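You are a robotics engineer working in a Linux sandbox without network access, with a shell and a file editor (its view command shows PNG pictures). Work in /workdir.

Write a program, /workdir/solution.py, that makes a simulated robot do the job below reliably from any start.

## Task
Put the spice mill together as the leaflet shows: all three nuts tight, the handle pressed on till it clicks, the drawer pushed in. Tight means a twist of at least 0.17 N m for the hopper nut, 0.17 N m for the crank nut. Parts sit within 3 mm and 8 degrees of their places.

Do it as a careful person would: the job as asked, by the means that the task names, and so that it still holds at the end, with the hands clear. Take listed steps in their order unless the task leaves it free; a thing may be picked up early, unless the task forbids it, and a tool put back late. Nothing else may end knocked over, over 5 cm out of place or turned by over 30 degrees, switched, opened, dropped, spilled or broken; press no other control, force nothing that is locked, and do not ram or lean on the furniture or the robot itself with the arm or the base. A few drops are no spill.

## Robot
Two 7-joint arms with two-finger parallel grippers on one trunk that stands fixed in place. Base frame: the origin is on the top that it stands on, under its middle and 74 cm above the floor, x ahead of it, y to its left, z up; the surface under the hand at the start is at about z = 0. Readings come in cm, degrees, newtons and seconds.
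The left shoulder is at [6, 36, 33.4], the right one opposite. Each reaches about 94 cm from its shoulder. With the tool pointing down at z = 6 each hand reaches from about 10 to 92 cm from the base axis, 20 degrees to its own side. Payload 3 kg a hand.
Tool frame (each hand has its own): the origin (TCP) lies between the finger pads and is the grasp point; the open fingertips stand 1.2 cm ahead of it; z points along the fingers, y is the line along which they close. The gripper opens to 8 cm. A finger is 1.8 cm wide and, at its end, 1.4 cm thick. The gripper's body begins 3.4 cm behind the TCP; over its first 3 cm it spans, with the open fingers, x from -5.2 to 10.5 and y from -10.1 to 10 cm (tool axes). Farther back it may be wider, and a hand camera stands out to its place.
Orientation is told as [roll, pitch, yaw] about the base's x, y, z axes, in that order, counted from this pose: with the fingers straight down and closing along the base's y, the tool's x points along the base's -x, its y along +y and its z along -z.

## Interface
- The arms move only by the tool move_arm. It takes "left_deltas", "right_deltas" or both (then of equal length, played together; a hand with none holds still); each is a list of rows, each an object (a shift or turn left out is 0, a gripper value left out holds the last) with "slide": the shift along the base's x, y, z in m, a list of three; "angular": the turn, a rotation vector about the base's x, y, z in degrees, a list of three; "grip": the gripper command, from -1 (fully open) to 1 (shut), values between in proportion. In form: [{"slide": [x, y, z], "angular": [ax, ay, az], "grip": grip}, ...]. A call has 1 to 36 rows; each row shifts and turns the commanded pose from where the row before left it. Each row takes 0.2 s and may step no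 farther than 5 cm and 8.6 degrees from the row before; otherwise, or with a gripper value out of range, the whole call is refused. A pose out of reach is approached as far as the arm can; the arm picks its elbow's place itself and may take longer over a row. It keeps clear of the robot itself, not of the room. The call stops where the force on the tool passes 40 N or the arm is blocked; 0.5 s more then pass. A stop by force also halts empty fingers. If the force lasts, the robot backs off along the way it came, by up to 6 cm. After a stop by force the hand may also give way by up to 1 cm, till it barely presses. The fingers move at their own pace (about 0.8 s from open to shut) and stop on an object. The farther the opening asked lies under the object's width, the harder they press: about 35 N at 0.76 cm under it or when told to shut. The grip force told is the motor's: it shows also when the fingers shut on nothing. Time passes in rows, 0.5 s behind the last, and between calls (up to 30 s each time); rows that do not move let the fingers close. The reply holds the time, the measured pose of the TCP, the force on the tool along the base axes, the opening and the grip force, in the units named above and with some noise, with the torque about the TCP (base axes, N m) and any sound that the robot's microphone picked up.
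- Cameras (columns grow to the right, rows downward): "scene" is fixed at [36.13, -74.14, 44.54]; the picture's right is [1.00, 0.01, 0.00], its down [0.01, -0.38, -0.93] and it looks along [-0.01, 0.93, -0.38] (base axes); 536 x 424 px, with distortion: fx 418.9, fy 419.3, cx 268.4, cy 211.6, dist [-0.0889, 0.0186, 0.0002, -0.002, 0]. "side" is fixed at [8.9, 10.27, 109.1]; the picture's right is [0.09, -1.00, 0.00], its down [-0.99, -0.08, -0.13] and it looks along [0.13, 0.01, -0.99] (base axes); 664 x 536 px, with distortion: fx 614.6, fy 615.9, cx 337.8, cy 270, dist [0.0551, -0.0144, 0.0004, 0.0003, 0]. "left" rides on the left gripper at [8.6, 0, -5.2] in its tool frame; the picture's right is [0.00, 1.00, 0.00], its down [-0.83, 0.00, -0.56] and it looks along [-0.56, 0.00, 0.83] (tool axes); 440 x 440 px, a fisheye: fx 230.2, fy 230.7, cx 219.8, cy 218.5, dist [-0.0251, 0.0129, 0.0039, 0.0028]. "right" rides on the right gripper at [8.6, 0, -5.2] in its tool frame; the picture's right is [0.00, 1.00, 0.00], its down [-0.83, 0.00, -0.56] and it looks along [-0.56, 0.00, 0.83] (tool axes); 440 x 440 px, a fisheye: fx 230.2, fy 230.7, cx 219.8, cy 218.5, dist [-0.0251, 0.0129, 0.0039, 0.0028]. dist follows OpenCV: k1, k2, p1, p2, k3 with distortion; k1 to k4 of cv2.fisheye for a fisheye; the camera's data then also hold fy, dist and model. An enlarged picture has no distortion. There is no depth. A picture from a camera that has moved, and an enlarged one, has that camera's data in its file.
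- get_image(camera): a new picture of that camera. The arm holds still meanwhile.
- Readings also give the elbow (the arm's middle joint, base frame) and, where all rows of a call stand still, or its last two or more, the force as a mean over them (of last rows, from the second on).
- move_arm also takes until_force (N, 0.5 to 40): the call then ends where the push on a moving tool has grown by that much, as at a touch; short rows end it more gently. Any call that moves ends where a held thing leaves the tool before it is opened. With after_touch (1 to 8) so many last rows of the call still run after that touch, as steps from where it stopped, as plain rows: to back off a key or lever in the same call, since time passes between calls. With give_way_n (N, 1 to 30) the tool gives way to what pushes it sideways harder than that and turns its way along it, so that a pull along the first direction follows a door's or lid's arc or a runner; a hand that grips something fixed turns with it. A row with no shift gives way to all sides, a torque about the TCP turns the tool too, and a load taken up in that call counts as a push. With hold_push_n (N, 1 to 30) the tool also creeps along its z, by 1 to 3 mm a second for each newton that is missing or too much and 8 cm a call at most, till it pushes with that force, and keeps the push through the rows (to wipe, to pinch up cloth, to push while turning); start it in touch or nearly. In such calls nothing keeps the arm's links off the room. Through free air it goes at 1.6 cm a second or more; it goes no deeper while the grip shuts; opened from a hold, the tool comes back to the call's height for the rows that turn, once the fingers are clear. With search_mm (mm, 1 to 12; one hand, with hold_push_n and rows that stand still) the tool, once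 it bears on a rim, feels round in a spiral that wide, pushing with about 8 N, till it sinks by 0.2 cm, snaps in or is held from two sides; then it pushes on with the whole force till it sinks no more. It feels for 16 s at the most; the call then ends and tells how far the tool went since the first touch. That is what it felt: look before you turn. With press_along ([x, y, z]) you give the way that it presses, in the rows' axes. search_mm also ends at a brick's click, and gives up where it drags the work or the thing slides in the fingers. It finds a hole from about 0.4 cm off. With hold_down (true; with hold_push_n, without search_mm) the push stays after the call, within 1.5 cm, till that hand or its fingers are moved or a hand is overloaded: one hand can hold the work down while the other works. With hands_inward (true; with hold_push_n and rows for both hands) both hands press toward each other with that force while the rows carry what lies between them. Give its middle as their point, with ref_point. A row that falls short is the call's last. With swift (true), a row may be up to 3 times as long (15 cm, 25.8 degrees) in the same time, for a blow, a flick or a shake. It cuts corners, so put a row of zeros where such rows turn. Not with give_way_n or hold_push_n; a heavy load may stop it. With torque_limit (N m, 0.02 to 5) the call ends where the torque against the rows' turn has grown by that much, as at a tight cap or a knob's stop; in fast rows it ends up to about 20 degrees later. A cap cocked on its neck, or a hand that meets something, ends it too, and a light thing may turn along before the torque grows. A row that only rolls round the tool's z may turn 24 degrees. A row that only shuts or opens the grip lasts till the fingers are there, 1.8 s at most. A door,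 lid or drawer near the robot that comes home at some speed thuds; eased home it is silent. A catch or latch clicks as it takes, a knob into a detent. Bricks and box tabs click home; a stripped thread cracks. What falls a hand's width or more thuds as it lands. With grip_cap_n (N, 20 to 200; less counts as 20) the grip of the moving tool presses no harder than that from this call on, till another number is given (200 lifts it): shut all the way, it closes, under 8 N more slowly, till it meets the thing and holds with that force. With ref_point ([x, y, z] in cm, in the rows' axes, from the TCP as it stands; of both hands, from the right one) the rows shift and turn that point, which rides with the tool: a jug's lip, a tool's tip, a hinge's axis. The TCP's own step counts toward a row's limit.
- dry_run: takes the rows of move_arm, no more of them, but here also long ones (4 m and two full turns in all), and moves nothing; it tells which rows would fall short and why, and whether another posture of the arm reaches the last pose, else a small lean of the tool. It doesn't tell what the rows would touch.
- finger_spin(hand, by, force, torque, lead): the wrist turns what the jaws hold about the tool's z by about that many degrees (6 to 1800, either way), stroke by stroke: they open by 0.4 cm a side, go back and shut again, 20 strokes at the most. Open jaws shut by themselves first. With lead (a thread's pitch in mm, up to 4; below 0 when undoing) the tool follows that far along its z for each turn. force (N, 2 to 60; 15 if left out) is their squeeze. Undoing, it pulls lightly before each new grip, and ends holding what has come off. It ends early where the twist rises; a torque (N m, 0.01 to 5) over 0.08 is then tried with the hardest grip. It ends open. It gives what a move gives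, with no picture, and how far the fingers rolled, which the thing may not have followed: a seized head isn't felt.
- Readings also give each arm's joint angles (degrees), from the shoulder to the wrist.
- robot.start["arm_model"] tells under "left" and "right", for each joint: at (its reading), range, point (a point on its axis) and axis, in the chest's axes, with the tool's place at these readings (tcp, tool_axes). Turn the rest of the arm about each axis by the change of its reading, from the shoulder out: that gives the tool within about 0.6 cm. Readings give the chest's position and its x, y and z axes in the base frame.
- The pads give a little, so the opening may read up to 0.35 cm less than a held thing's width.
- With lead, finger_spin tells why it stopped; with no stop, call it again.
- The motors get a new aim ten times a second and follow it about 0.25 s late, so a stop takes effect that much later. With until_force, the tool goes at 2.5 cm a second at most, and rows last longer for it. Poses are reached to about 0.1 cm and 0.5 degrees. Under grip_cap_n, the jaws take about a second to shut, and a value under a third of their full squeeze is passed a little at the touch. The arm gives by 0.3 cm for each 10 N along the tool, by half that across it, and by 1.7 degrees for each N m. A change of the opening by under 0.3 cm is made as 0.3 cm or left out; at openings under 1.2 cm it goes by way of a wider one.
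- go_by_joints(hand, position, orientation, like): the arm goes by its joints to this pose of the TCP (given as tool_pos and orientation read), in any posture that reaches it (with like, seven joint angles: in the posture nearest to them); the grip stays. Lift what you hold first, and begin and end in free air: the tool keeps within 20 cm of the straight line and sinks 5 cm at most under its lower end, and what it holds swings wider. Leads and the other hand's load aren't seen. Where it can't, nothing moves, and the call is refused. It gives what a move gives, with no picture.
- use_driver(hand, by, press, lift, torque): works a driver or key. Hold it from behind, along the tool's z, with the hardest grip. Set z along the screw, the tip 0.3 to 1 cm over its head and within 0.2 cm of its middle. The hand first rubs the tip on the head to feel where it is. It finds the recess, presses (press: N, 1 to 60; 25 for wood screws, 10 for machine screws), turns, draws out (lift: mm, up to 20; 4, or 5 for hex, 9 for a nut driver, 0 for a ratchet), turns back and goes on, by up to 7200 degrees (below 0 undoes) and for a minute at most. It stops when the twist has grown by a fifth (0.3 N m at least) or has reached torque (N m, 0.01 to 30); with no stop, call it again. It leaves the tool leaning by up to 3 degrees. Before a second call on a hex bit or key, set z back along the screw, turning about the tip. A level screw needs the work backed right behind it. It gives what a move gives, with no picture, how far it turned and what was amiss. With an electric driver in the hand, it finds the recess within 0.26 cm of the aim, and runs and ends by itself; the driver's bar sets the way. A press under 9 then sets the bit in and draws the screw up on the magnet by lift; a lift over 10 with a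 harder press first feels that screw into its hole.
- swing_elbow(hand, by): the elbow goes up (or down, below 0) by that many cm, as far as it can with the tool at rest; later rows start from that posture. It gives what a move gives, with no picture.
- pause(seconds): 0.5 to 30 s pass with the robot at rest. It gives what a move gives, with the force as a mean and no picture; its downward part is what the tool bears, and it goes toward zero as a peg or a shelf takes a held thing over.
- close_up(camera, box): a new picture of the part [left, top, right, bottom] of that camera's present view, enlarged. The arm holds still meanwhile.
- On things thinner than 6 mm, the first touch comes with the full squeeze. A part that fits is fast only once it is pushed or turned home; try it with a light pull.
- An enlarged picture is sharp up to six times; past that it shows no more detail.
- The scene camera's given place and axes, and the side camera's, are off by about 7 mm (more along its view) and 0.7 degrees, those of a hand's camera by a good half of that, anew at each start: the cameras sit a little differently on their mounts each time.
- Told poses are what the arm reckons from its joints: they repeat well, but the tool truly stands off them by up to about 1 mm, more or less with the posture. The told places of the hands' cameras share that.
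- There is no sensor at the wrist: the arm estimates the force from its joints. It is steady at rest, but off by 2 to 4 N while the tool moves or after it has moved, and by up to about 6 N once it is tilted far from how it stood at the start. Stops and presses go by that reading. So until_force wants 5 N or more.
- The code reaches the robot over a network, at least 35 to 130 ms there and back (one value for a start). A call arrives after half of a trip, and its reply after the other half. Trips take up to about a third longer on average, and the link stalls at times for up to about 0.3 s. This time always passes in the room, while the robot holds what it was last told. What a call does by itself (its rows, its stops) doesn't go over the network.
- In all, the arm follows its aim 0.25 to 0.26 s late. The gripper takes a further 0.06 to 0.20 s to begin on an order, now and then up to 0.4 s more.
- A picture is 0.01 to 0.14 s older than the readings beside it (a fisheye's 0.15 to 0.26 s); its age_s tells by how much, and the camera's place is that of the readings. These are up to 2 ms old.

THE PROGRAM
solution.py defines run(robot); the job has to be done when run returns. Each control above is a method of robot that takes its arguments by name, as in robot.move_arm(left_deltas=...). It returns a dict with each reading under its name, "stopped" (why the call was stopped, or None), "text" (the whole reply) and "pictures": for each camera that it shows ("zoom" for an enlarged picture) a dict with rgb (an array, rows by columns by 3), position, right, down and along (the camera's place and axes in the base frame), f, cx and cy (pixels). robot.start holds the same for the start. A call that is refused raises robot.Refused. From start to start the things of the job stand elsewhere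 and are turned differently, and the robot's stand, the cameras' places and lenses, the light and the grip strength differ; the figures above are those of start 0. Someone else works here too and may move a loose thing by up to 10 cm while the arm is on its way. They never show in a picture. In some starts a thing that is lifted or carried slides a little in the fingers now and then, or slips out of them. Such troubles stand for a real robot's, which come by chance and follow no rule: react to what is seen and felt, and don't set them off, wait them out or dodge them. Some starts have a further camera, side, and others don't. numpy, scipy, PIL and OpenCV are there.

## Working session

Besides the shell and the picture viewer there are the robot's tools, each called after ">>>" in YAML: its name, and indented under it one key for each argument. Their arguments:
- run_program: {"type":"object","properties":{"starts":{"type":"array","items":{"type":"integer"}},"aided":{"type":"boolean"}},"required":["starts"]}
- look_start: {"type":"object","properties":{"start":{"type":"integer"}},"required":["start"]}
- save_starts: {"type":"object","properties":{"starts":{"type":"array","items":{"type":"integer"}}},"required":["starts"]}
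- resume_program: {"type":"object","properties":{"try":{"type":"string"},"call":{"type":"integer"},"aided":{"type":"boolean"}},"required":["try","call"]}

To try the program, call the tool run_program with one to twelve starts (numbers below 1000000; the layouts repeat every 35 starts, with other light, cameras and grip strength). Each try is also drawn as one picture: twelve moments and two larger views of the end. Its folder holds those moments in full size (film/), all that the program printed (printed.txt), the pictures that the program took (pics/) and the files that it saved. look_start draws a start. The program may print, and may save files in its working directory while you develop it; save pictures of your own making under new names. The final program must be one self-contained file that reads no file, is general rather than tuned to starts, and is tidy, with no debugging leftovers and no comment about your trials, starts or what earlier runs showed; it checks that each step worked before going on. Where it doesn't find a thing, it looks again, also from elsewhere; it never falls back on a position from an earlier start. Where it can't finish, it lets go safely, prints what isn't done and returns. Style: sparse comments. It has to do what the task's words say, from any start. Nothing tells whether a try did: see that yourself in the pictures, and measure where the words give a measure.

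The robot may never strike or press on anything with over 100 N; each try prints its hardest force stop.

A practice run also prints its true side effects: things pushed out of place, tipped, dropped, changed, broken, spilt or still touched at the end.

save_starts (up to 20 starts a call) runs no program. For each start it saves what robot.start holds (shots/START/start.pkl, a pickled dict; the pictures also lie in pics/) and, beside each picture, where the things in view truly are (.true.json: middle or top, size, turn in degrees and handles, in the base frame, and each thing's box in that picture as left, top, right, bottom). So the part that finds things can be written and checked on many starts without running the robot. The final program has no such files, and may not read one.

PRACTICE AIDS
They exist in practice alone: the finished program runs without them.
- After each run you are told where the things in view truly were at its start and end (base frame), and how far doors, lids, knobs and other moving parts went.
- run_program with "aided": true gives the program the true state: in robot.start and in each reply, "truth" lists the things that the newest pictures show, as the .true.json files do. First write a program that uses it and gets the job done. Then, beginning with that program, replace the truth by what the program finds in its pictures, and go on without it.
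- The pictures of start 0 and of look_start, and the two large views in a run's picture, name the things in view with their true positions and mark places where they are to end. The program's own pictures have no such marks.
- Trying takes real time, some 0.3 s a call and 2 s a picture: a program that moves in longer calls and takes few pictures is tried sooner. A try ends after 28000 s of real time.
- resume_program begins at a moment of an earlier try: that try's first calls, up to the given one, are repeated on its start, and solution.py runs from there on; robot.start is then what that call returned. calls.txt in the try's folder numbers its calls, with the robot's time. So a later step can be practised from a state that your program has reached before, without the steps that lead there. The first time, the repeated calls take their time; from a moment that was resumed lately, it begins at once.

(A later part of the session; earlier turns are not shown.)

```bash
cd /workdir && cat src/c_eye.py src/d_parts.py
```

```text
# ---------------------------------------------------------------- pictures and model fitting

class View:
    """A picture with its camera; mount corrects the camera's told place."""

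    def __init__(self, picture, mount=np.eye(4)):
        self.rgb = picture['rgb']
        axes = Rotation.from_matrix(np.c_[picture['right'], picture['down'], picture['along']]).as_matrix()
        self.told, self.mount = frame(picture['position'], axes), mount
        self.focal = np.array([picture['f'], picture.get('fy', picture['f'])])
        self.centre = np.array([picture['cx'], picture['cy']])
        self.lens, self.dist = picture.get('model'), picture.get('dist')
        self.size = np.array(self.rgb.shape[1::-1])
        self.slopes = {}

    @property
    def pose(self):
        return self.told @ self.mount

    def pixels(self, local):
        xy, z = local[..., :2], local[..., 2:]
        if self.lens == 'fisheye':
            r = norm(xy)[..., None] + 1e-9
            t = np.arctan2(r, z)
            xy = xy / r * t * np.polyval([*self.dist[::-1], 1], t * t)
        else:
            xy = xy / np.maximum(z, 1e-3)
            if self.dist is not None:
                xy = xy * np.polyval([self.dist[1], self.dist[0], 1], np.minimum(norm(xy)[..., None] ** 2, 2))
        return xy * self.focal + self.centre

    def project(self, points):
        return self.pixels(apply(inv(self.pose), points))

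    def rays(self, uv):
        """The directions in which these pixels of a fisheye look."""
        xy = (uv - self.centre) / self.focal
        t = norm(xy)[..., None] / np.polyval([*self.dist[::-1], 1], np.minimum(norm(xy)[..., None] ** 2, 1.2))
        return np.concatenate([unit(xy) * np.sin(t), np.cos(t)], -1) @ self.pose[:3, :3].T

    def inside(self, uv, border=3):
        lit = self.lens != 'fisheye' or norm(uv - self.centre) < 0.555 * self.size[0]
        return ((uv > border) & (uv < self.size - 1 - border)).all(-1) & lit

    def slope(self, blur):
        """Colour gradients along the columns and the rows."""
        if blur not in self.slopes:
            image = cv2.GaussianBlur(np.log(self.rgb.astype(np.float32) + 25), (0, 0), blur)
            self.slopes[blur] = [cv2.Sobel(image, cv2.CV_32F, *d, scale=blur * 2.5 / 8) for d in ((1, 0), (0, 1))]
        return self.slopes[blur]

    def ridges(self, spread):
        """Edge strength for eight directions, shrunk so that a pixel is about this spread; and its scale."""
        shrink = 2 ** int(np.clip(np.log2(spread / 1.2), 0, 3))
        if ('ridges', shrink) not in self.slopes:
            gx, gy = self.slope(1.0 if shrink < 4 else 2.0)
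            xx, xy, yy = ((a * b).mean(2) for a, b in ((gx, gx), (gx, gy), (gy, gy)))
            layers = []
            for a in np.arange(8) * np.pi / 8:
                across = np.maximum(xx * np.cos(a) ** 2 + xy * np.sin(2 * a) + yy * np.sin(a) ** 2, 0)
                layer = saturate(np.sqrt(across), 2 * np.sqrt(np.maximum(xx + yy - across, 0))).astype(np.float32)
                layer = cv2.dilate(layer, np.ones((shrink | 1, shrink | 1), np.uint8))[::shrink, ::shrink]
                layers.append(np.pad(cv2.GaussianBlur(layer, (0, 0), 0.8), 1))
            self.slopes['ridges', shrink] = np.array(layers)
        return self.slopes['ridges', shrink], shrink

    def contrast(self, uv, normal, blur):
        """Step in log brightness across and along lines through these pixels."""
        gx, gy = (sample(g, uv) for g in self.slope(blur))
        nx, ny = normal[..., :1], normal[..., 1:]
        return norm(gx * nx + gy * ny) / 3 ** 0.5, norm(gy * nx - gx * ny) / 3 ** 0.5


def sample(image, uv):
    flat = uv.reshape(-1, 2).astype(np.float32)
    padded = np.r_[flat, np.zeros((-len(flat) % 1024, 2), np.float32)].reshape(-1, 1024, 2)
    values = cv2.remap(image, padded, None, cv2.INTER_LINEAR)
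    return values.reshape(-1, *image.shape[2:])[:len(flat)].reshape(uv.shape[:-1] + image.shape[2:])


def saturate(across, along, level=0.04):
    square = np.maximum(across - 0.7 * along, 0) ** 2
    return square / (square + level ** 2)


class Mesh:
    """Surfaces, each stretched over closed loops with equally many points, and loops marked on them."""

    def __init__(self, *surfaces, marks=()):
        triangles, edges, normals = [], [], []
        for loop in marks:
            edges.append(np.stack([loop, np.roll(loop, -1, 0)], 1))
            normals.append(np.tile([X, Y], (len(loop), 1, 1)))
        for loops in surfaces:
            a = np.array(loops, float)
            b = np.roll(a, -1, 1)
            n = np.cross(b[1:] - a[:-1], a[1:] - b[:-1])
            n = np.where(norm(n)[..., None] > 1e-9, unit(n), np.nan)
            triangles += [np.stack(t, 2).reshape(-1, 3, 3) for t in ((a[:-1], b[:-1], b[1:]), (a[:-1], b[1:], a[1:]))]
            for ends, sides in (((a[1:-1], b[1:-1]), (n[:-1], n[1:])), ((a[:-1], a[1:]), (np.roll(n, 1, 1), n))):
                edges.append(np.stack(ends, 2).reshape(-1, 2, 3))
                normals.append(np.stack(sides, 2).reshape(-1, 2, 3))
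        triangles, edges, normals = map(np.concatenate, (triangles, edges, normals))
        self.triangles = triangles[norm(np.cross(*(triangles[:, 1:] - triangles[:, :1]).transpose(1, 0, 2))) > 1e-6]
        bend = (normals[:, 0] * normals[:, 1]).sum(-1)
        keep = (bend < 0.9999) & (norm(edges[:, 1] - edges[:, 0]) > 1e-4)
        self.edges, self.normals, self.sharp = edges[keep], normals[keep], bend[keep] < 0.55
        self.points = np.unique(self.triangles.reshape(-1, 3).round(2), axis=0)

    def joined(self, other, T):
        both = copy.copy(self)
        for name in ('triangles', 'edges', 'points'):
            setattr(both, name, np.r_[getattr(self, name), apply(T, getattr(other, name))])
        both.normals, both.sharp = np.r_[self.normals, other.normals @ T[:3, :3].T], np.r_[self.sharp, other.sharp]
        return both

    def hides(self, eye, points):
        corners = (self.triangles - eye).transpose(0, 2, 1)
        corners = corners[np.abs(np.linalg.det(corners)) > 1e-6]
        rays = (points - eye).astype(np.float32)
        a, b, c = (rays @ row.T for row in np.linalg.inv(corners).astype(np.float32).transpose(1, 0, 2))
        return ((np.minimum(np.minimum(a, b), c) > -1e-4) & (a + b + c > 1 + 0.08 / norm(rays)[:, None])).any(1)

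    def outline(self, eye):
        """The creases and the contour edges as seen from eye."""
        facing = np.einsum('eij,ej->ei', self.normals, self.edges.mean(1) - eye)
        return self.edges[self.sharp | (facing.prod(1) < 0)]


def traced(view, mesh, T, screens=(), count=300):
    """Points and tangents on the outline that shows in this view, less what the screens (mesh, pose) hide."""
    eye = view.pose[:3, 3]
    edges = mesh.outline(apply(inv(T), eye))
    run = edges[:, 1] - edges[:, 0]
    seen = norm(np.cross(run, unit(edges.mean(1) - apply(inv(T), eye)))) + 1e-6
    end = np.cumsum(seen)
    s = (np.arange(10 * count) + 0.5) * end[-1] / (10 * count)
    i = np.searchsorted(end, s)
    points, tangents = edges[i, 1] - run[i] * ((end[i] - s) / seen[i])[:, None], unit(run[i])
    keep = np.flatnonzero(view.inside(view.project(apply(T, points))))
    keep = keep[::len(keep) // (2 * count) + 1]
    for screen, S in ((mesh, T), *screens):
        keep = keep[~screen.hides(apply(inv(S), eye), apply(inv(S) @ T, points[keep]))]
    return points[keep], tangents[keep]


def drawn(view, T, points, tangents):
    uv = view.project(apply(T, points))
    run = unit(view.project(apply(T, points + 0.01 * tangents)) - uv)
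    return uv, run[:, ::-1] * (1, -1)


def extent(uv):
    """A weight toward one for outlines that spread over enough of the picture to tell something."""
    cells = len(np.unique((uv // 4).astype(int), axis=0))
    return cells / (cells + 6)


def matched(view, uv, normal, reach):
    """Offset to the likeliest edge on each normal, and its weight."""
    blur = 1.0 if reach < 5 else 2.0
    t = np.arange(-int(2.5 * reach / blur) - 2, int(2.5 * reach / blur) + 3) * blur
    across, along = view.contrast(uv[:, None] + t[:, None] * normal[:, None], normal[:, None], blur)
    peak = (across[:, 1:-1] >= across[:, 2:]) & (across[:, 1:-1] > across[:, :-2])
    worth = (saturate(across, along) * (1 + np.minimum(across, 0.5)) * np.exp(-t * t / 2 / reach ** 2))[:, 1:-1] * peak
    rows, i = np.arange(len(uv)), worth.argmax(1)
    a, b, c = (across[rows, i + k] for k in range(3))
    return t[i + 1] + blur * np.clip((a - c) / (2 * (a - 2 * b + c) - 1e-9), -0.5, 0.5), worth[rows, i]


def nudge(x):
    return frame(x[:3], turn(x[3:]))


def fit(views, mesh, pose_of, spread, reach=0.4, screens=(), count=300, mount_of=None, start=None):
    """Finds the parameters, each with this spread about zero, that lay the mesh on the views' edges.

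    pose_of(x, view) gives the mesh's pose; returns x and the share of the outline that is seen.
    """
    spread = np.array(spread, float)
    x = np.zeros(len(spread)) if start is None else np.array(start, float)

    def pose(x, view):
        if mount_of:
            view.mount = mount_of(x)
        return pose_of(x, view)

    for stage, share in enumerate((1, 0.7, 0.5, 0.35, 0.25, 0.15, 0.1, 0.05, 0.0, 0.0, 0.0)):
        if stage in (0, 4, 8):
            lines = [traced(v, mesh, pose(x, v), screens(v) if callable(screens) else screens, count) for v in views]
        H, g, found = np.diag(spread ** -2.0), -x / spread ** 2, [np.zeros(20)]
        for view, (points, tangents) in zip(views, lines):
            if len(points) < 5:
                continue
            T = pose(x, view)
            uv, normal = drawn(view, T, points, tangents)
            pixels = max(1.3, share * reach * view.focal[0] / norm(apply(T, points[0]) - view.pose[:3, 3]))
            offset, weight = matched(view, uv, normal, pixels)
            J = np.stack([((view.project(apply(pose(x + d, view), points)) - uv) * normal).sum(1) / 1e-3
                          for d in 1e-3 * np.eye(len(x))], 1)
            found.append(np.minimum(weight, 1) * extent(uv))
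            weight = weight * 60 / count / pixels ** 2
            H, g = H + J.T @ (J * weight[:, None]), g + J.T @ (weight * offset)
        x = x + np.linalg.solve(H, g)
    for view in views:
        pose(x, view)
    return x, np.concatenate(found).mean()


def grid(reach, step, axes=(X, Y)):
    steps = np.arange(-int(reach / step), int(reach / step) + 1) * step
    shifts = np.array(list(itertools.product(steps, repeat=len(axes)))) @ np.array(axes)
    return shifts[norm(shifts) <= reach + 1e-6]


def search(view, mesh, poses, shifts, step, screens=(), keep=1):
    """The poses, each tried with all these shifts, whose outlines best meet the view's edges, as (score, pose)."""
    eye, found = view.pose, []
    layers, shrink = view.ridges(step * view.focal[0] / norm(poses[0][:3, 3] - eye[:3, 3]))
    for T in poses:
        points, tangents = traced(view, mesh, T, screens, 90)
        if len(points) < 10:
            continue
        uv, normal = drawn(view, T, points, tangents)
        way = np.round(np.arctan2(normal[:, 1], normal[:, 0]) * 8 / np.pi).astype(int) % 8
        local = apply(inv(eye) @ T, points).astype(np.float32) + (shifts @ eye[:3, :3]).astype(np.float32)[:, None]
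        cells = np.clip(view.pixels(local) / shrink + 1.5, 0, np.array(layers.shape[:0:-1]) - 1).astype(int)
        score = layers[way, cells[..., 1], cells[..., 0]].sum(1) / (len(points) + 5) * extent(uv)
        for _ in range(keep):
            top = score.argmax()
            found.append((score[top], shifted(T, shifts[top])))
            score = np.where(norm(shifts - shifts[top]) > 2.1 * step, score, 0)
    return sorted(found, key=lambda item: -item[0])[:keep]


def refine(views, mesh, T, spread, reach=0.3, screens=(), axes=np.eye(3), pivot=(0, 0, 0)):
    """Fits a pose near T; spread is that of the shifts along and the turns about these axes."""
    centre = apply(T, pivot)

    def pose_of(x, _=None):
        R = turn(axes @ x[3:])
        return frame(centre + axes @ x[:3] + R @ (T[:3, 3] - centre), R @ T[:3, :3])

    x, score = fit(views, mesh, pose_of, np.maximum(spread, 1e-3), reach, screens)
    return score, pose_of(x)


def lifted(outline, z):
    return np.c_[outline, np.full(len(outline), z)]


def circle(radius, x=0.0, count=36):
    a = np.linspace(0, 2 * np.pi, count, endpoint=False)
    return np.c_[x + radius * np.cos(a), radius * np.sin(a)]


def oblong(hx, hy, rounding=0.0, x=0.0, y=0.0):
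    arc = np.linspace(0, 90, 6) if rounding else np.array([45.0])
    a = np.radians(np.concatenate([arc + 90 * k for k in range(4)]))
    corner = np.repeat([(1, 1), (-1, 1), (-1, -1), (1, -1)], len(arc), 0) * (hx - rounding, hy - rounding)
    return corner + rounding * np.c_[np.cos(a), np.sin(a)] + (x, y)


def polygon(angles, sides):
    """Where rays at these angles meet a convex outline given by its sides (heading, distance)."""
    a, (normal, distance) = np.radians(angles), np.array(sides, float).T
    r = 1 / (np.cos(a[:, None] - np.radians(normal)) / distance).max(1)
    return np.c_[r * np.cos(a), r * np.sin(a)]


def regular(angles, count, distance):
    return polygon(angles, [(360 / count * k, distance) for k in range(count)])


def stack(*layers):
    return [lifted(outline, z) for outline, z in layers]


def prism(outline, low, high):
    middle = 0 * outline + outline.mean(0)
    return stack((middle, low), (outline, low), (outline, high), (middle, high))


def lathe(*profile, x=0.0, count=36):
    return stack(*[(circle(r, x, count), z) for r, z in profile])


# ---------------------------------------------------------------- the parts
# Each part's frame has its origin on its axis, level with its foot. Fronts face -y.

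CASE_TOP, BEARING, STUD_X, STUD_TOP, FRONT, SILL = 8.6, 6.42, 7.2, 10.5, -5.49, 1.0
SHEET, IN_HOLDER = at(z=0.25, roll=60), at(z=0.8)


def on_front(half_width, low, high):
    return apply(at(0, FRONT, roll=90), lifted(oblong(half_width, (high - low) / 2, y=(high + low) / 2), 0))


def case_mesh():
    corner = heading((8.65, -FRONT))
    angles = np.sort(np.r_[0:360:10, corner, 180 - corner, 180 + corner, 360 - corner])
    body = polygon(angles, [(0, 8.65), (90, -FRONT), (180, 8.65), (270, -FRONT)])
    pocket, bore = regular(angles, 6, 2.15), 1.7 * unit(body)
    wood = stack((0.9 * body, SILL), (body, SILL), (body, CASE_TOP), (pocket * 1.043, CASE_TOP),
                 (pocket, CASE_TOP - 0.1), (pocket, 6.9), (bore, 6.9), (bore, 5.5))
    studs = [lathe((0.3, CASE_TOP), (0.3, STUD_TOP - 0.1), (0.22, STUD_TOP), (0, STUD_TOP), x=x, count=16)
             for x in (STUD_X, -STUD_X)]
    return Mesh(prism(oblong(9.49, 6.6, 0.3), 0.2, 0.8), wood, prism(oblong(2.5, 0.81), 5.6, BEARING), *studs,
                marks=[lifted(circle(0.48), BEARING), lifted(pocket, CASE_TOP - 0.1),
                       on_front(4.28, SILL, 4.55), on_front(4.0, 4.95, 6.55)])


def hopper_mesh():
    quarter = np.array([(8.7, 0.84), (8.62, 1.13), (8.42, 1.38), (8.16, 1.53), (2.9, 2.85)])
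    half = np.r_[quarter, quarter[::-1] * (-1, 1)]
    holes = [lifted(circle(0.36, x, 16), 0.47) for x in (STUD_X, -STUD_X)]
    bowl = lathe((2.85, 0.47), (2.76, 0.47), (3.6, 4.5), (3.3, 4.5), (2.46, 0.47))
    return Mesh(prism(np.r_[half, -half], 0, 0.47), bowl,
                marks=[lifted(oblong(3.18, 0.9), 4.5), lifted(circle(0.55), 4.5), *holes])


def spindle_mesh():
    return Mesh(lathe((0, 0), (0.25, 0), (0.33, 0.1), (0.33, 0.95), (1.3, 0.95), (1.3, 1.62), (0.665, 3.58),
                      (0.5, 3.58), (0.5, 8.9), (0, 8.9), count=24),
                prism(oblong(0.354, 0.354), 8.9, 9.68),
                lathe((0.293, 9.68), (0.293, 10.7), (0.21, 10.78), (0, 10.78), count=16))


def ring_mesh():
    flats = regular(np.arange(0, 360, 10), 6, 2.1)
    return Mesh(stack((0.9 * flats, 0), (flats, 0), (flats, 2.4), (circle(1.65), 2.4), (circle(1.28), 1.2),
                      (circle(1.45), 0), (0.9 * flats, 0)))


def crank_mesh():
    hub, tip = oblong(4.63, 0.89, 0.42, 3.59), oblong(4.63, 0.89, 0.7, 3.59)
    return Mesh(prism(np.r_[tip[:6], hub[6:18], tip[18:]], 0, 0.78),
                lathe((0.4, 0.78), (0.4, 2.28), (0.3, 2.38), (0, 2.38), x=STUD_X, count=16),
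                marks=[lifted(oblong(0.385, 0.385), 0.78)])


def drawer_mesh():
    outer, inner = oblong(4.17, 4.7, 0.25, y=4.7), oblong(3.85, 4.38, 0.05, y=4.7)
    middle = 0 * outer + (0, 4.7)
    knob = lathe((0.45, 0), (0.45, 0.8), (0.87, 1.18), (0.87, 1.98), (0, 1.98), count=24)
    return Mesh(stack((middle, 0), (outer, 0), (outer, 3.25), (inner, 3.25), (inner, 0.4), (middle, 0.4)),
                prism(oblong(4.78, 0.37, y=-0.5), 0, 3.75), apply(at(0, -0.87, 1.92, roll=90), knob))


def leaflet_mesh():
    panels = [lifted(oblong(4.3, 3.0, x=15.3, y=4.8), 0), lifted(oblong(4.9, 2.3, x=5.1, y=20.7), 0)]
    return Mesh(apply(SHEET, prism(oblong(21, 15.2, y=15.2), -0.1, 0)), marks=apply(SHEET, panels))


def washer(radius, hole, height, bevel):
    return Mesh(lathe((0.9, 0), (radius - bevel, 0), (radius, bevel), (radius, height - bevel),
                      (radius - bevel, height), (hole, height), (hole, 0), (0.9, 0)))


def post(radius, low, high, x=0.0, y=0.0):
    return block(at(x, y, (low + high) / 2), (radius, radius, (high - low) / 2), radius)


def slab(hx, hy, low, high, x=0.0, y=0.0):
    return block(at(x, y, (low + high) / 2), (hx, hy, (high - low) / 2))


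def across(width, z, yaws=range(0, 360, 20), x=0.0, y=0.0):
    """Holds (frame, width): the pads meet at the frame's origin, closing along its y."""
    return [(at(x, y, z, yaw), width) for yaw in yaws]


def endwise(width):
    return [(at(z=width / 2, roll=roll), width) for roll in (90, -90)]


class Kind:
    """A part's shape and how it is handled.

    The mesh is to see it by, the blocks to avoid it and the spheres to carry it. A turn by period maps it on
    itself (0: any turn). It is fitted by one of its holds and may be shifted about by the spare ones too.
    Besides upright it can lie in the rests given as (pitch, roll). The jaws open by play round it, and it counts
    as seen where a share sure of its outline shows.
    """

    def __init__(self, name, tint, mesh, blocks, spheres=(), period=360, holds=(), spare=(), rests=(), play=1.6, sure=0.42):
        self.name, self.tint, self.mesh, self.blocks, self.period = name, tint, mesh, blocks, period
        self.play, self.sure = play, sure
        self.holds, self.spare = list(holds), list(spare)
        self.spheres = np.array(spheres, float).reshape(-1, 4)
        self.middle = (mesh.points.min(0) + mesh.points.max(0)) / 2
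        self.radius = norm(mesh.points - self.middle).max()
        self.rests = []
        for pitch, roll in ((0, 0), *rests):
            T = at(pitch=pitch, roll=roll)
            self.rests.append(shifted(T, -np.r_[apply(T, self.middle)[:2], apply(T, mesh.points)[:, 2].min()]))

    def spread(self, width):
        return min(width + self.play, 8)


# A colour against the table's: log ratios of red to green and of green to blue, the greatest brightness, and the
# share of a part that shows it at the least.
Tint = collections.namedtuple('Tint', 'red yellow bright share')
WALNUT, BEECH, RED = Tint(0.29, 0.2, 0, 0.25), Tint(0.16, 0.26, 0.4, 0.55), Tint(0.7, 0.03, 0.3, 0.15)
BRASS, GREEN = Tint(0.2, 0.66, 2, 0.2), Tint(-0.42, 0.3, 0, 0.5)
STEEL, IRON, BLACK = Tint(0, 0, 2, 0.8), Tint(0, 0, -0.3, 0.35), Tint(0, 0, -0.6, 0.5)

CASE = Kind('case', WALNUT, case_mesh(),
            [slab(9.5, 6.6, 0, SILL), slab(8.7, 5.5, 0, CASE_TOP), post(0.3, 8, STUD_TOP, STUD_X),
             post(0.3, 8, STUD_TOP, -STUD_X)], sure=0.3)
HOLDER = Kind('holder', BEECH, Mesh(prism(oblong(3, 3), 0, 1.8)), [slab(3, 3, 0, 1.8)], period=90)
SPINDLE = Kind('spindle', STEEL, spindle_mesh(), [post(1.3, 1, 3), post(0.5, 0, 9), post(0.35, 9, 10.8)],
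               [(0, 0, 1.5, 1.5)] + bead((0, 0, 4), (0, 0, 10), 0.7, 4), 90,
               across(1.0, 7.65, range(0, 360, 30)), rests=[(96.3, 0)], sure=0.33)
RING = Kind('burr ring', IRON, ring_mesh(), [post(2.4, 0, 2.4)], [(*p, 1.2, 1.2) for p in circle(1.3, count=6)], 60,
            across(4.2, 2.35, range(30, 360, 60)), endwise(2.4), [(90, 0), (180, 0)])
HOPPER = Kind('hopper', RED, hopper_mesh(), [slab(8.7, 1.9, 0, 0.5), slab(5.5, 2.8, 0, 0.5), post(3.6, 0, 4.5)],
              [(0, 0, 3.3, 3.3)] + [(x, y, 1, 1) for x in (-7.8, -5.5, 5.5, 7.8) for y in (-1, 1)], 180,
              across(1.8, 4.3, (0, 180)) + across(7.0, 4.4), rests=[(0, 99.5), (180, 0)], play=0.9)
NUT = Kind('hopper nut', BRASS, washer(1.25, 0.32, 1.3, 0.07), [post(1.25, 0, 1.3)], [(0, 0, 1.2, 1.2)], 0,
           across(2.4, 1.0), rests=[(90, 0)])
COLLAR = Kind('collar', GREEN, washer(1.2, 0.535, 1.1, 0.06), [post(1.2, 0, 1.1)], [(0, 0, 1.2, 1.2)], 0,
              across(2.35, 1.0), rests=[(90, 0)])
CRANK = Kind('crank', STEEL, crank_mesh(), [slab(4.65, 0.9, 0, 0.8, 3.6), post(0.4, 0, 2.4, STUD_X)],
             bead((-0.2, 0, 0.9), (7.4, 0, 0.9), 0.9, 6), 360, across(1.78, 1.0, (0, 180), x=1.6),
             across(1.78, 0.5, (0, 180), x=4) + across(0.8, 1.9, (60, 90, 120, 240, 270, 300), x=STUD_X),
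             [(0, 90), (0, -90), (-11.4, 180)], sure=0.35)
CAP = Kind('crank nut', BLACK, Mesh(lathe((0, 1.4), (0.32, 1.4), (0.32, 0), (1.23, 0), (1.23, 1.24), (1.11, 1.68),
                                   (0.65, 1.9), (0, 2.0)), marks=[lifted(circle(1.11), 1.68)]),
           [post(1.25, 0, 2)], [(0, 0, 1.25, 1.25)], 0, across(2.4, 1.0), rests=[(90, 0), (180, 0)])
HANDLE = Kind('handle', BEECH, Mesh(lathe((0, 1.7), (0.41, 1.7), (0.41, 0), (0.96, 0), (1.21, 0.8), (1.315, 1.9),
                                   (1.3, 3.0), (0.77, 3.5), (0, 3.52))),
              [post(1.3, 0, 3.5)], [(0, 0, 1.2, 1.15), (0, 0, 2.3, 1.25)], 0,
              across(2.6, 2.3), endwise(3.5), [(94, 0), (180, 0)])
DRAWER = Kind('drawer', BEECH, drawer_mesh(),
              [slab(4.2, 4.7, 0, 3.3, y=4.7), slab(4.8, 0.45, 0, 3.8, y=-0.45), slab(0.9, 1, 1, 2.8, y=-1.9)],
              [(x, y, 1.8, 1.8) for x in (-3, 0, 3) for y in (0.5, 3, 5.5, 8)], 360,
              across(1.74, 1.92, (90, 270), y=-2.45) + across(0.32, 2.3, (90, 270), 4, 2.3)
              + across(0.32, 2.3, (90, 270), -4, 2.3), across(0.32, 2.3, (0, 180), 0, 9.24), [(90, 0), (-90, 0), (180, 0)],
              sure=0.33)
MILL = Kind('mill', WALNUT, CASE.mesh.joined(HOPPER.mesh, at(z=CASE_TOP)),
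            CASE.blocks + [post(3.6, 8, 13.1), post(1.3, 8, 17.2), slab(8.5, 1.3, 8, 10.5),
                           slab(4.2, 0.9, 14.3, 15.2, 4), post(1.35, 15, 18.6, STUD_X)])
LEAFLET = Kind('leaflet', WALNUT, leaflet_mesh(),
               [block(SHEET @ at(0, 15.2, -1), (21.5, 15.8, 1.4)), slab(15, 5, 0, 12, y=15)])


class Part:
    """A thing on the table; once it is fitted, seat is its pose on the case."""

    def __init__(self, kind, pose=None):
        self.kind, self.mesh, self.pose, self.seat = kind, kind.mesh, pose, None
        self.tried, self.to_turn, self.tumbled = [], 0, False

    def grudge(self, hand, grasp):
        """An extra cost for grasps like those already tried."""
        return sum(0.4 for h, g in self.tried if h is hand and norm(turn_between(g, grasp)) < 25)

    @property
    def rests(self):
        """The ways it may lie on the table, the likeliest first."""
        usual = self.kind.rests[self.kind in (SPINDLE, HANDLE)]
        return [usual] + [rest for rest in self.kind.rests if rest is not usual and self.tumbled and self.kind is not SPINDLE]

    @property
    def middle(self):
        return apply(self.pose, self.kind.middle)

    @property
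    def points(self):
        return apply(self.pose, self.kind.mesh.points)

    @property
    def blocks(self):
        return [(self.pose @ T, half, rounding) for T, half, rounding in self.kind.blocks]


def gripper_mesh(width):
    fingers = [prism(oblong(hx, hy, y=side * (width / 2 + y)), low, high) for side in (-1, 1)
               for hx, hy, y, low, high in ((1.0, 0.72, 0.66, -0.7, 1.25), (1.15, 0.8, 1.5, -1.8, -0.6), (1.2, 1.0, 1.9, -4, -1.7))]
    return Mesh(*fingers, prism(oblong(2.1, 10.2), -9, -3.3))
```

```bash
cd /workdir && cat src/e_robot.py src/f_look.py
```

```text
# ---------------------------------------------------------------- the robot

CAMERA = frame((8.6, 0, -5.2), unit(np.array([[0, 1, 0], [-0.827, 0, -0.562], [-0.562, 0, 0.827]])).T)


def opening(width):
    return float(np.clip(1 - width / 4, -1, 1))


class Hand:
    def __init__(self, cell, name):
        start = cell.robot.start
        self.cell, self.name = cell, name
        self.arm = Kinematics(start['arm_model'][name], np.array(start['chest position']))
        self.mount = np.eye(4)
        self.held, self.grasp, self.span = None, None, 0.0
        self.way_out = []

    def read(self, what):
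        return np.array(self.cell.state[f'{self.name}_{what}'], float)

    @property
    def other(self):
        return next(hand for hand in self.cell.hands if hand is not self)

    @property
    def q(self):
        return self.read('joint angles')

    @property
    def width(self):
        return float(self.read('width'))

    @property
    def pose(self):
        roll, pitch, yaw = self.read('orientation')
        return at(*self.read('tool_pos'), yaw, pitch, roll) @ DOWN

    def riders(self, width=None):
        spheres = finger_spheres(self.width if width is None else width)
        if self.held:
            load = self.held.kind.spheres
            spheres = np.r_[spheres, np.c_[apply(self.grasp, load[:, :3]), load[:, 3]]]
        return spheres

    def room(self, width=None, without=(), alone=False):
        """This arm's room; alone: as it will be once the other arm is parked."""
        other = self.other
        centres, radii = other.arm.spheres(other.home if alone else other.q, other.riders())
        cell = self.cell
        return Room(self.arm, self.riders(width), cell.blocks(without), cell.stand, (centres[0], radii), cell.squeeze)

    def rows(self, T, step=3.0, swing=7.0):
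        now = self.pose
        shift, swivel = T[:3, 3] - now[:3, 3], turn_between(now, T)
        count = int(max(norm(shift) / step, norm(swivel) / swing)) + 1
        return [{'slide': list(shift / count / 100), 'angular': list(swivel / count)}] * count

    def move(self, control, **arguments):
        reply = self.cell.call(control, **arguments)
        if self.held and abs(self.width - self.span) > 0.12: log('WIDTH', self.span, self.width)  #D
        if self.held and ('left the tool' in str(reply['stopped']) or self.width < min(0.15, self.span - 0.15)):
            part, self.held = self.held, None
            part.pose = self.pose @ self.grasp
            raise Failed(f'the {part.kind.name} slipped out of the fingers')
        return reply

    def play(self, rows, **options):
        for i in range(0, len(rows), 36):
            reply = self.move('move_arm', **{f'{self.name}_deltas': rows[i:i + 36]}, **options)
            if reply['stopped']:
                break
        return reply

    def line(self, T, step=3.0, swing=7.0):
        stopped = self.play(self.rows(T, step, swing))['stopped']
        if stopped or norm((self.pose - T)[:3, 3]) > 1:
            raise Failed(f"the {self.name} hand did not get there: {stopped or 'out of reach'}")

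    def touch(self, T, step, force):
        """Goes toward T and tells whether it met something on the way."""
        return bool(self.play(self.rows(T, step), until_force=force)['stopped'])

    def settle(self, T):
        """Goes to T and takes up what friction in the joints leaves over."""
        self.line(T, 2.0)
        for _ in range(4):
            now = self.pose
            if norm(T[:3, 3] - now[:3, 3]) < 0.05 and norm(turn_between(now, T)) < 0.4:
                break
            self.line(blend(now, T, 0.6))

    def grip(self, width, **options):
        return self.play([{'grip': opening(width)}], **options)

    def hop(self, q, T=None):
        T = self.arm.tool(q) if T is None else T
        angles = Rotation.from_matrix((T @ DOWN)[:3, :3]).as_euler('xyz', degrees=True)
        try:
            stopped = self.move('go_by_joints', hand=self.name, position=T[:3, 3].tolist(),
                                orientation=angles.tolist(), like=q.tolist())['stopped']
        except self.cell.robot.Refused as why:
            log('REFUSED', self.name, why, self.q, q.round(1), self.other.q)  #D
            for share in np.linspace(self.q, q, 5)[1:]:
                self.line(self.arm.tool(share))
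        else:
            if stopped:
                raise Failed(f'the {self.name} arm was stopped: {stopped}')

    def travel(self, goal, T=None, without=()):
        """Goes to these joint angles round whatever is in the way."""
        last, self.way_out = self.q, []
        for point in self.room(without=without).path(last, goal):
            count = int(np.abs(point - last)[:6].max() / 60) + 1
            for q in np.linspace(last, point, count + 1)[1:]:
                self.hop(q, T if np.allclose(q, goal) else None)
            last = point
        self.way_out = [self.pose]
        watch(self.cell)  #D

    def back_out(self):
        """Returns to where the last travel ended."""
        while self.way_out:
            self.line(self.way_out.pop(), 1.5)

    @property
    def screens(self):
        screens = [(gripper_mesh(self.width), self.pose)]
        return screens + [(self.held.kind.mesh, self.pose @ self.grasp)] if self.held else screens

    def picture(self):
        return View(self.cell.call('get_image', camera=self.name)['pictures'][self.name], self.mount)

    def zoom(self, points, margin=1.0):
        """An enlarged picture that holds these points."""
        wide = self.cell.lenses[self.name]
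        local = apply(inv(self.pose @ CAMERA @ self.mount), points)
        uv = wide.pixels(local)
        half = np.ptp(uv, axis=0).max() / 2 + margin * wide.focal[0] / norm(local).min()
        half = int(np.clip(half, wide.size[0] / 12, wide.size[0] * 0.33))
        middle = np.clip((uv.min(0) + uv.max(0)) / 2, half, wide.size - half).astype(int)
        box = [*(middle - half).tolist(), *(middle + half).tolist()]
        return View(self.cell.call('close_up', camera=self.name, box=box)['pictures']['zoom'], self.mount)


class Cell:
    """The robot and what it knows of the table."""

    def __init__(self, robot):
        self.robot, self.state = robot, robot.start
        self.hands = [Hand(self, name) for name in HANDS]
        self.stand = stand_blocks([hand.arm.shoulder for hand in self.hands])
        self.lenses = {name: View(picture) for name, picture in robot.start['pictures'].items()}
        self.parts, self.sides, self.unseen = {}, {-1: 66, 1: 66}, []
        self.suspect, self.squeeze = None, 0.0
        for hand in self.hands:
            T = at(36, 48 * np.sign(hand.arm.shoulder[1]), 42) @ DOWN
            postures = hand.arm.postures(T)
            hand.home = postures[(hand.arm.awkwardness(postures) + norm(postures - hand.q) / 300).argmin()]

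    @property
    def case(self):
        return self.parts['case']

    @property
    def known(self):
        held = [hand.held for hand in self.hands]
        return [part for part in self.parts.values() if part.pose is not None and part not in held]

    @property
    def loose(self):
        return [part for part in self.parts.values() if part.kind.holds and part.seat is None]

    def place(self, part, pose):
        """Notes a part's pose; the case takes the fitted parts along."""
        part.pose = pose
        for other in self.parts.values() if part.kind is CASE else ():
            if other.seat is not None:
                other.pose = pose @ other.seat

    def call(self, control, **arguments):
        reply = getattr(self.robot, control)(**arguments)
        if 'left_tool_pos' in reply:
            self.state = reply
        dbg_call(self, control, arguments, reply)  #D
        return reply

    def blocks(self, without=()):
        """The things on the table, the wall behind it, and the sides, of which no more is free than the parts need."""
        for side in (-1, 1):
            self.sides[side] = max([self.sides[side]] + [side * part.middle[1] + 14 for part in self.known])
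        walls = [slab(50, 150, 0, 150, x=123.5)] + [slab(150, 50, 0, 150, y=side * (y + 50)) for side, y in self.sides.items()]
        return walls + self.unseen + [blk for part in self.known if part not in without for blk in part.blocks]


# ---------------------------------------------------------------- looking

def back(T, by):
    return T @ at(z=-by)


def park(hand):
    if np.abs(hand.q - hand.home).max() > 15:
        hand.travel(hand.home)


def go_to_any(cell, poses):
    """Brings the handier hand to the handiest of these poses, the first ones preferred, and returns it."""
    plans = []
    for hand in cell.hands:
        room = hand.room(alone=True)
        for rank, T in enumerate(poses):
            plan = room.follow([T])
            if plan:
                cost = plan[0] + norm(plan[1][0] - hand.q) / 100 + rank / len(poses) + 3 * bool(hand.held)
                plans.append((cost, hand, T, plan[1][0]))
    if not plans:
        raise Failed('no hand gets there to look')
    _, hand, T, q = min(plans, key=best)
    park(hand.other)
    hand.travel(q, T)
    return hand


def look_at(cell, point, distance, slant, yaws):
    """Aims a hand's camera at the point, looking down at this slant in one of these directions."""
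    aim = at(*-apply(CAMERA, distance * Z))
    return go_to_any(cell, [at(*point, yaw, 34 - slant) @ DOWN @ aim for yaw in yaws])


def screens_for(hand, part):
    others = [p for p in hand.cell.parts.values() if p not in (part, hand.held) and p.pose is not None
              and p.kind is not LEAFLET and norm(p.middle - part.middle) < p.kind.radius + part.kind.radius + 3]
    return hand.screens + [(p.kind.mesh, p.pose) for p in others]


def sight(hand, part, reach=0.8):
    """Measures a part near where it is thought to be: level on the table, or any way if it is loose on the mill."""
    kind, screens, start = part.kind, screens_for(hand, part), part.pose
    view, eye = hand.zoom(part.points, reach + 0.3), (hand.pose @ CAMERA)[:3, 3]
    perched = part.seat is None and start[2, 3] > 5
    swing = min(np.degrees(reach / kind.radius), 15) if kind.period or abs(start[2, 2]) < 0.5 else 0
    middle, T = part.middle, shifted(start, -start[2, 3] * Z * (kind is CASE))
    poses = [frame(middle, turn(tilt + a * Z)) @ shifted(T, -middle)
             for a in np.unique(np.linspace(-swing, swing, 5)) for tilt in grid(14 * perched, 7)]
    found = search(view, part.mesh, poses, grid(reach, reach / 6, np.eye(3)[:2 + perched]), reach / 6, screens, 1 + 2 * perched)
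    spread = (0.3, 0.3, 0.05 if kind is CASE else 0.15, 4 * perched, 4 * perched, swing)
    score, pose = max((refine([view], part.mesh, T, spread, 0.2, screens, pivot=kind.middle) for _, T in found or [(0, T)]),
                      key=best)
    dbg('sight ' + kind.name, view, [(part.mesh, pose)], screens, kind=kind.name, tool=hand.pose, w=hand.width)  #D
    if kind is not CASE and start[2, 3] < 5:
        pose = shifted(pose, (middle - eye) / (middle - eye)[2] * (start - pose)[2, 3])
    log('sight', kind.name, round(score, 2), fmt(pose), 'moved', fmt(inv(part.pose) @ pose))  #D
    if score < kind.sure:
        raise Failed(f'the {kind.name} is not where it was')
    hand.cell.place(part, pose)


def showing(hand, part, T):
    """How much of the part's outline the hand's camera would see with the tool at T."""
    view = copy.copy(hand.cell.lenses[hand.name])
    view.told = T @ CAMERA
    screens = [(mesh, T @ inv(hand.pose) @ S) for mesh, S in hand.screens]
    return len(traced(view, part.mesh, part.pose, screens)[0]) / 500


def peek(hand, part):
    """Measures the part from a little aside, where the hand's load does not hide it."""
    here, room = hand.pose, hand.room()
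    ways = [[here, shifted(here, z * Z), shifted(here, part.pose[:3, :3] @ (x, y, z))]
            for x, y, z in itertools.product((-12, -8, 0, 8, 12), (0, 5), (8, 16))]
    ways.sort(key=lambda way: -showing(hand, part, way[-1]))
    way = next((way for way in ways if room.follow(way, hand.q)), [here])
    for T in way[1:]:
        hand.line(T)
    sight(hand, part)
    for T in way[-2::-1]:
        hand.line(T)


def offset_along(hand, part, way, reach):
    """How far a fitted part stands off its seat along this way; infinite if it is not seen there."""
    mesh, screens = part.kind.mesh, screens_for(hand, part)
    view = hand.zoom(np.r_[part.points, part.points + reach * way], 0.6)
    found = search(view, mesh, [part.pose], np.arange(-0.2, reach, 0.1)[:, None] * way, 0.12, screens, 2)
    spread = (*(0.06 + 0.2 * np.abs(way)), 1, 1, 2)
    score, pose = max([(0.0, part.pose)] + [refine([view], mesh, T, spread, 0.15, screens) for _, T in found], key=best)
    log('offset', part.kind.name, round(score, 2), fmt(inv(part.pose) @ pose))  #D
    dbg('seat ' + part.kind.name, view, [(mesh, pose)], screens, kind=part.kind.name, tool=hand.pose, w=hand.width)  #D
    return (pose - part.pose)[:3, 3] @ way if score >= part.kind.sure else np.inf


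def inspect(hand):
    """Measures how the held part sits in the fingers, and tells whether it is seen well."""
    part, tool = hand.held, hand.pose
    T, screens, mesh = tool @ hand.grasp, hand.screens[:1], part.kind.mesh
    points = apply(T, mesh.points)
    view = hand.zoom(points, 0.6)

    def fitted(pose, swing):
        spread, pivot = (0.2, 0.1, 0.2, swing / 3, swing, swing / 2), apply(inv(pose), tool[:3, 3])
        score, pose = refine([view], mesh, pose, spread, 0.25, screens, tool[:3, :3], pivot)
        slid = norm(apply(pose @ inv(T), tool[:3, 3]) - tool[:3, 3])
        return score - 0.015 * slid - norm(turn_between(T, pose)) / 500 - swing / 100, pose

    score, part.pose = max(fitted(T, 0), fitted(T, 3), key=best)
    if score < 0.6:
        down = unit(tool[2, 1] * tool[:3, 1] - Z)
        shifts = np.concatenate([grid(1.1, 0.15, (tool[:3, 0], tool[:3, 2])) + k * down for k in range(4)])
        view = view if score > part.kind.sure + 0.1 else hand.zoom(np.r_[points, points + 3 * down], 1)
        found = [search(view, mesh, [tool @ at(pitch=pitch) @ hand.grasp for pitch in pitches], shifts, 0.15, screens, 2)
                 for pitches in (range(-8, 9, 4), range(12, 40, 5), range(-37, -11, 5), range(42, 90, 6), range(-84, -40, 6))]
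        others = [fitted(pose, 4) for _, pose in itertools.chain(*found)]
        score, part.pose = max([(score, part.pose)] + [(s - 0.02, pose) for s, pose in others], key=best)
    log('inspect', part.kind.name, round(score, 2), 'change', fmt(inv(tool) @ part.pose @ inv(hand.grasp)), dbg_held(part))  #D
    dbg('held ' + part.kind.name, view, [(mesh, part.pose)], screens, kind=part.kind.name, tool=tool, w=hand.width, before=T)  #D
    if score >= part.kind.sure:
        hand.grasp = inv(tool) @ part.pose
    return score >= part.kind.sure


def calibrate(hand):
    """Finds the camera's true place on the hand from views of the case."""
    cell, case = hand.cell, hand.cell.parts['case']
    park(hand.other)
    room, views, stations = hand.room(), [], []
    spins = np.array([-160, -45, 70])
    for shift in grid(12, 4):
        plan = room.follow([at(*(case.pose[:3, 3] + shift)[:2], 24) @ DOWN])
        if plan and room.clearance(np.c_[np.tile(plan[1][0, :6], (3, 1)), spins]).min() > 1:
            stations.append((plan[0] + norm(shift) / 6, shift, plan[1][0]))
    pairs = [(a[0] + b[0] / 2 + norm(a[2] - b[2]) / 100, a[2], b[2]) for a in stations for b in stations if norm(a[1] - b[1]) > 7]
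    if not pairs:
        raise Failed(f'the {hand.name} hand does not get over the case')
    _, first, second = min(pairs, key=best)
    for q in [np.r_[first[:6], last] for last in sorted(spins, key=lambda a: -abs(a - second[6]))] + [second]:
        hand.travel(q)
        views.append(hand.zoom(case.points, 2))
    x = None
    for reach in (1.2, 0.3):
        x, score = fit(views, CASE.mesh, lambda x, _: case.pose @ at(x[6], x[7], 0, x[8]), [0.5] * 8 + [2], reach,
                       mount_of=lambda x: nudge(x[:6]), start=x)
    hand.mount = nudge(x[:6])
    cell.place(case, case.pose @ at(x[6], x[7], 0, x[8]))
    log('calibrated', hand.name, x.round(3), round(score, 2))  #D
```

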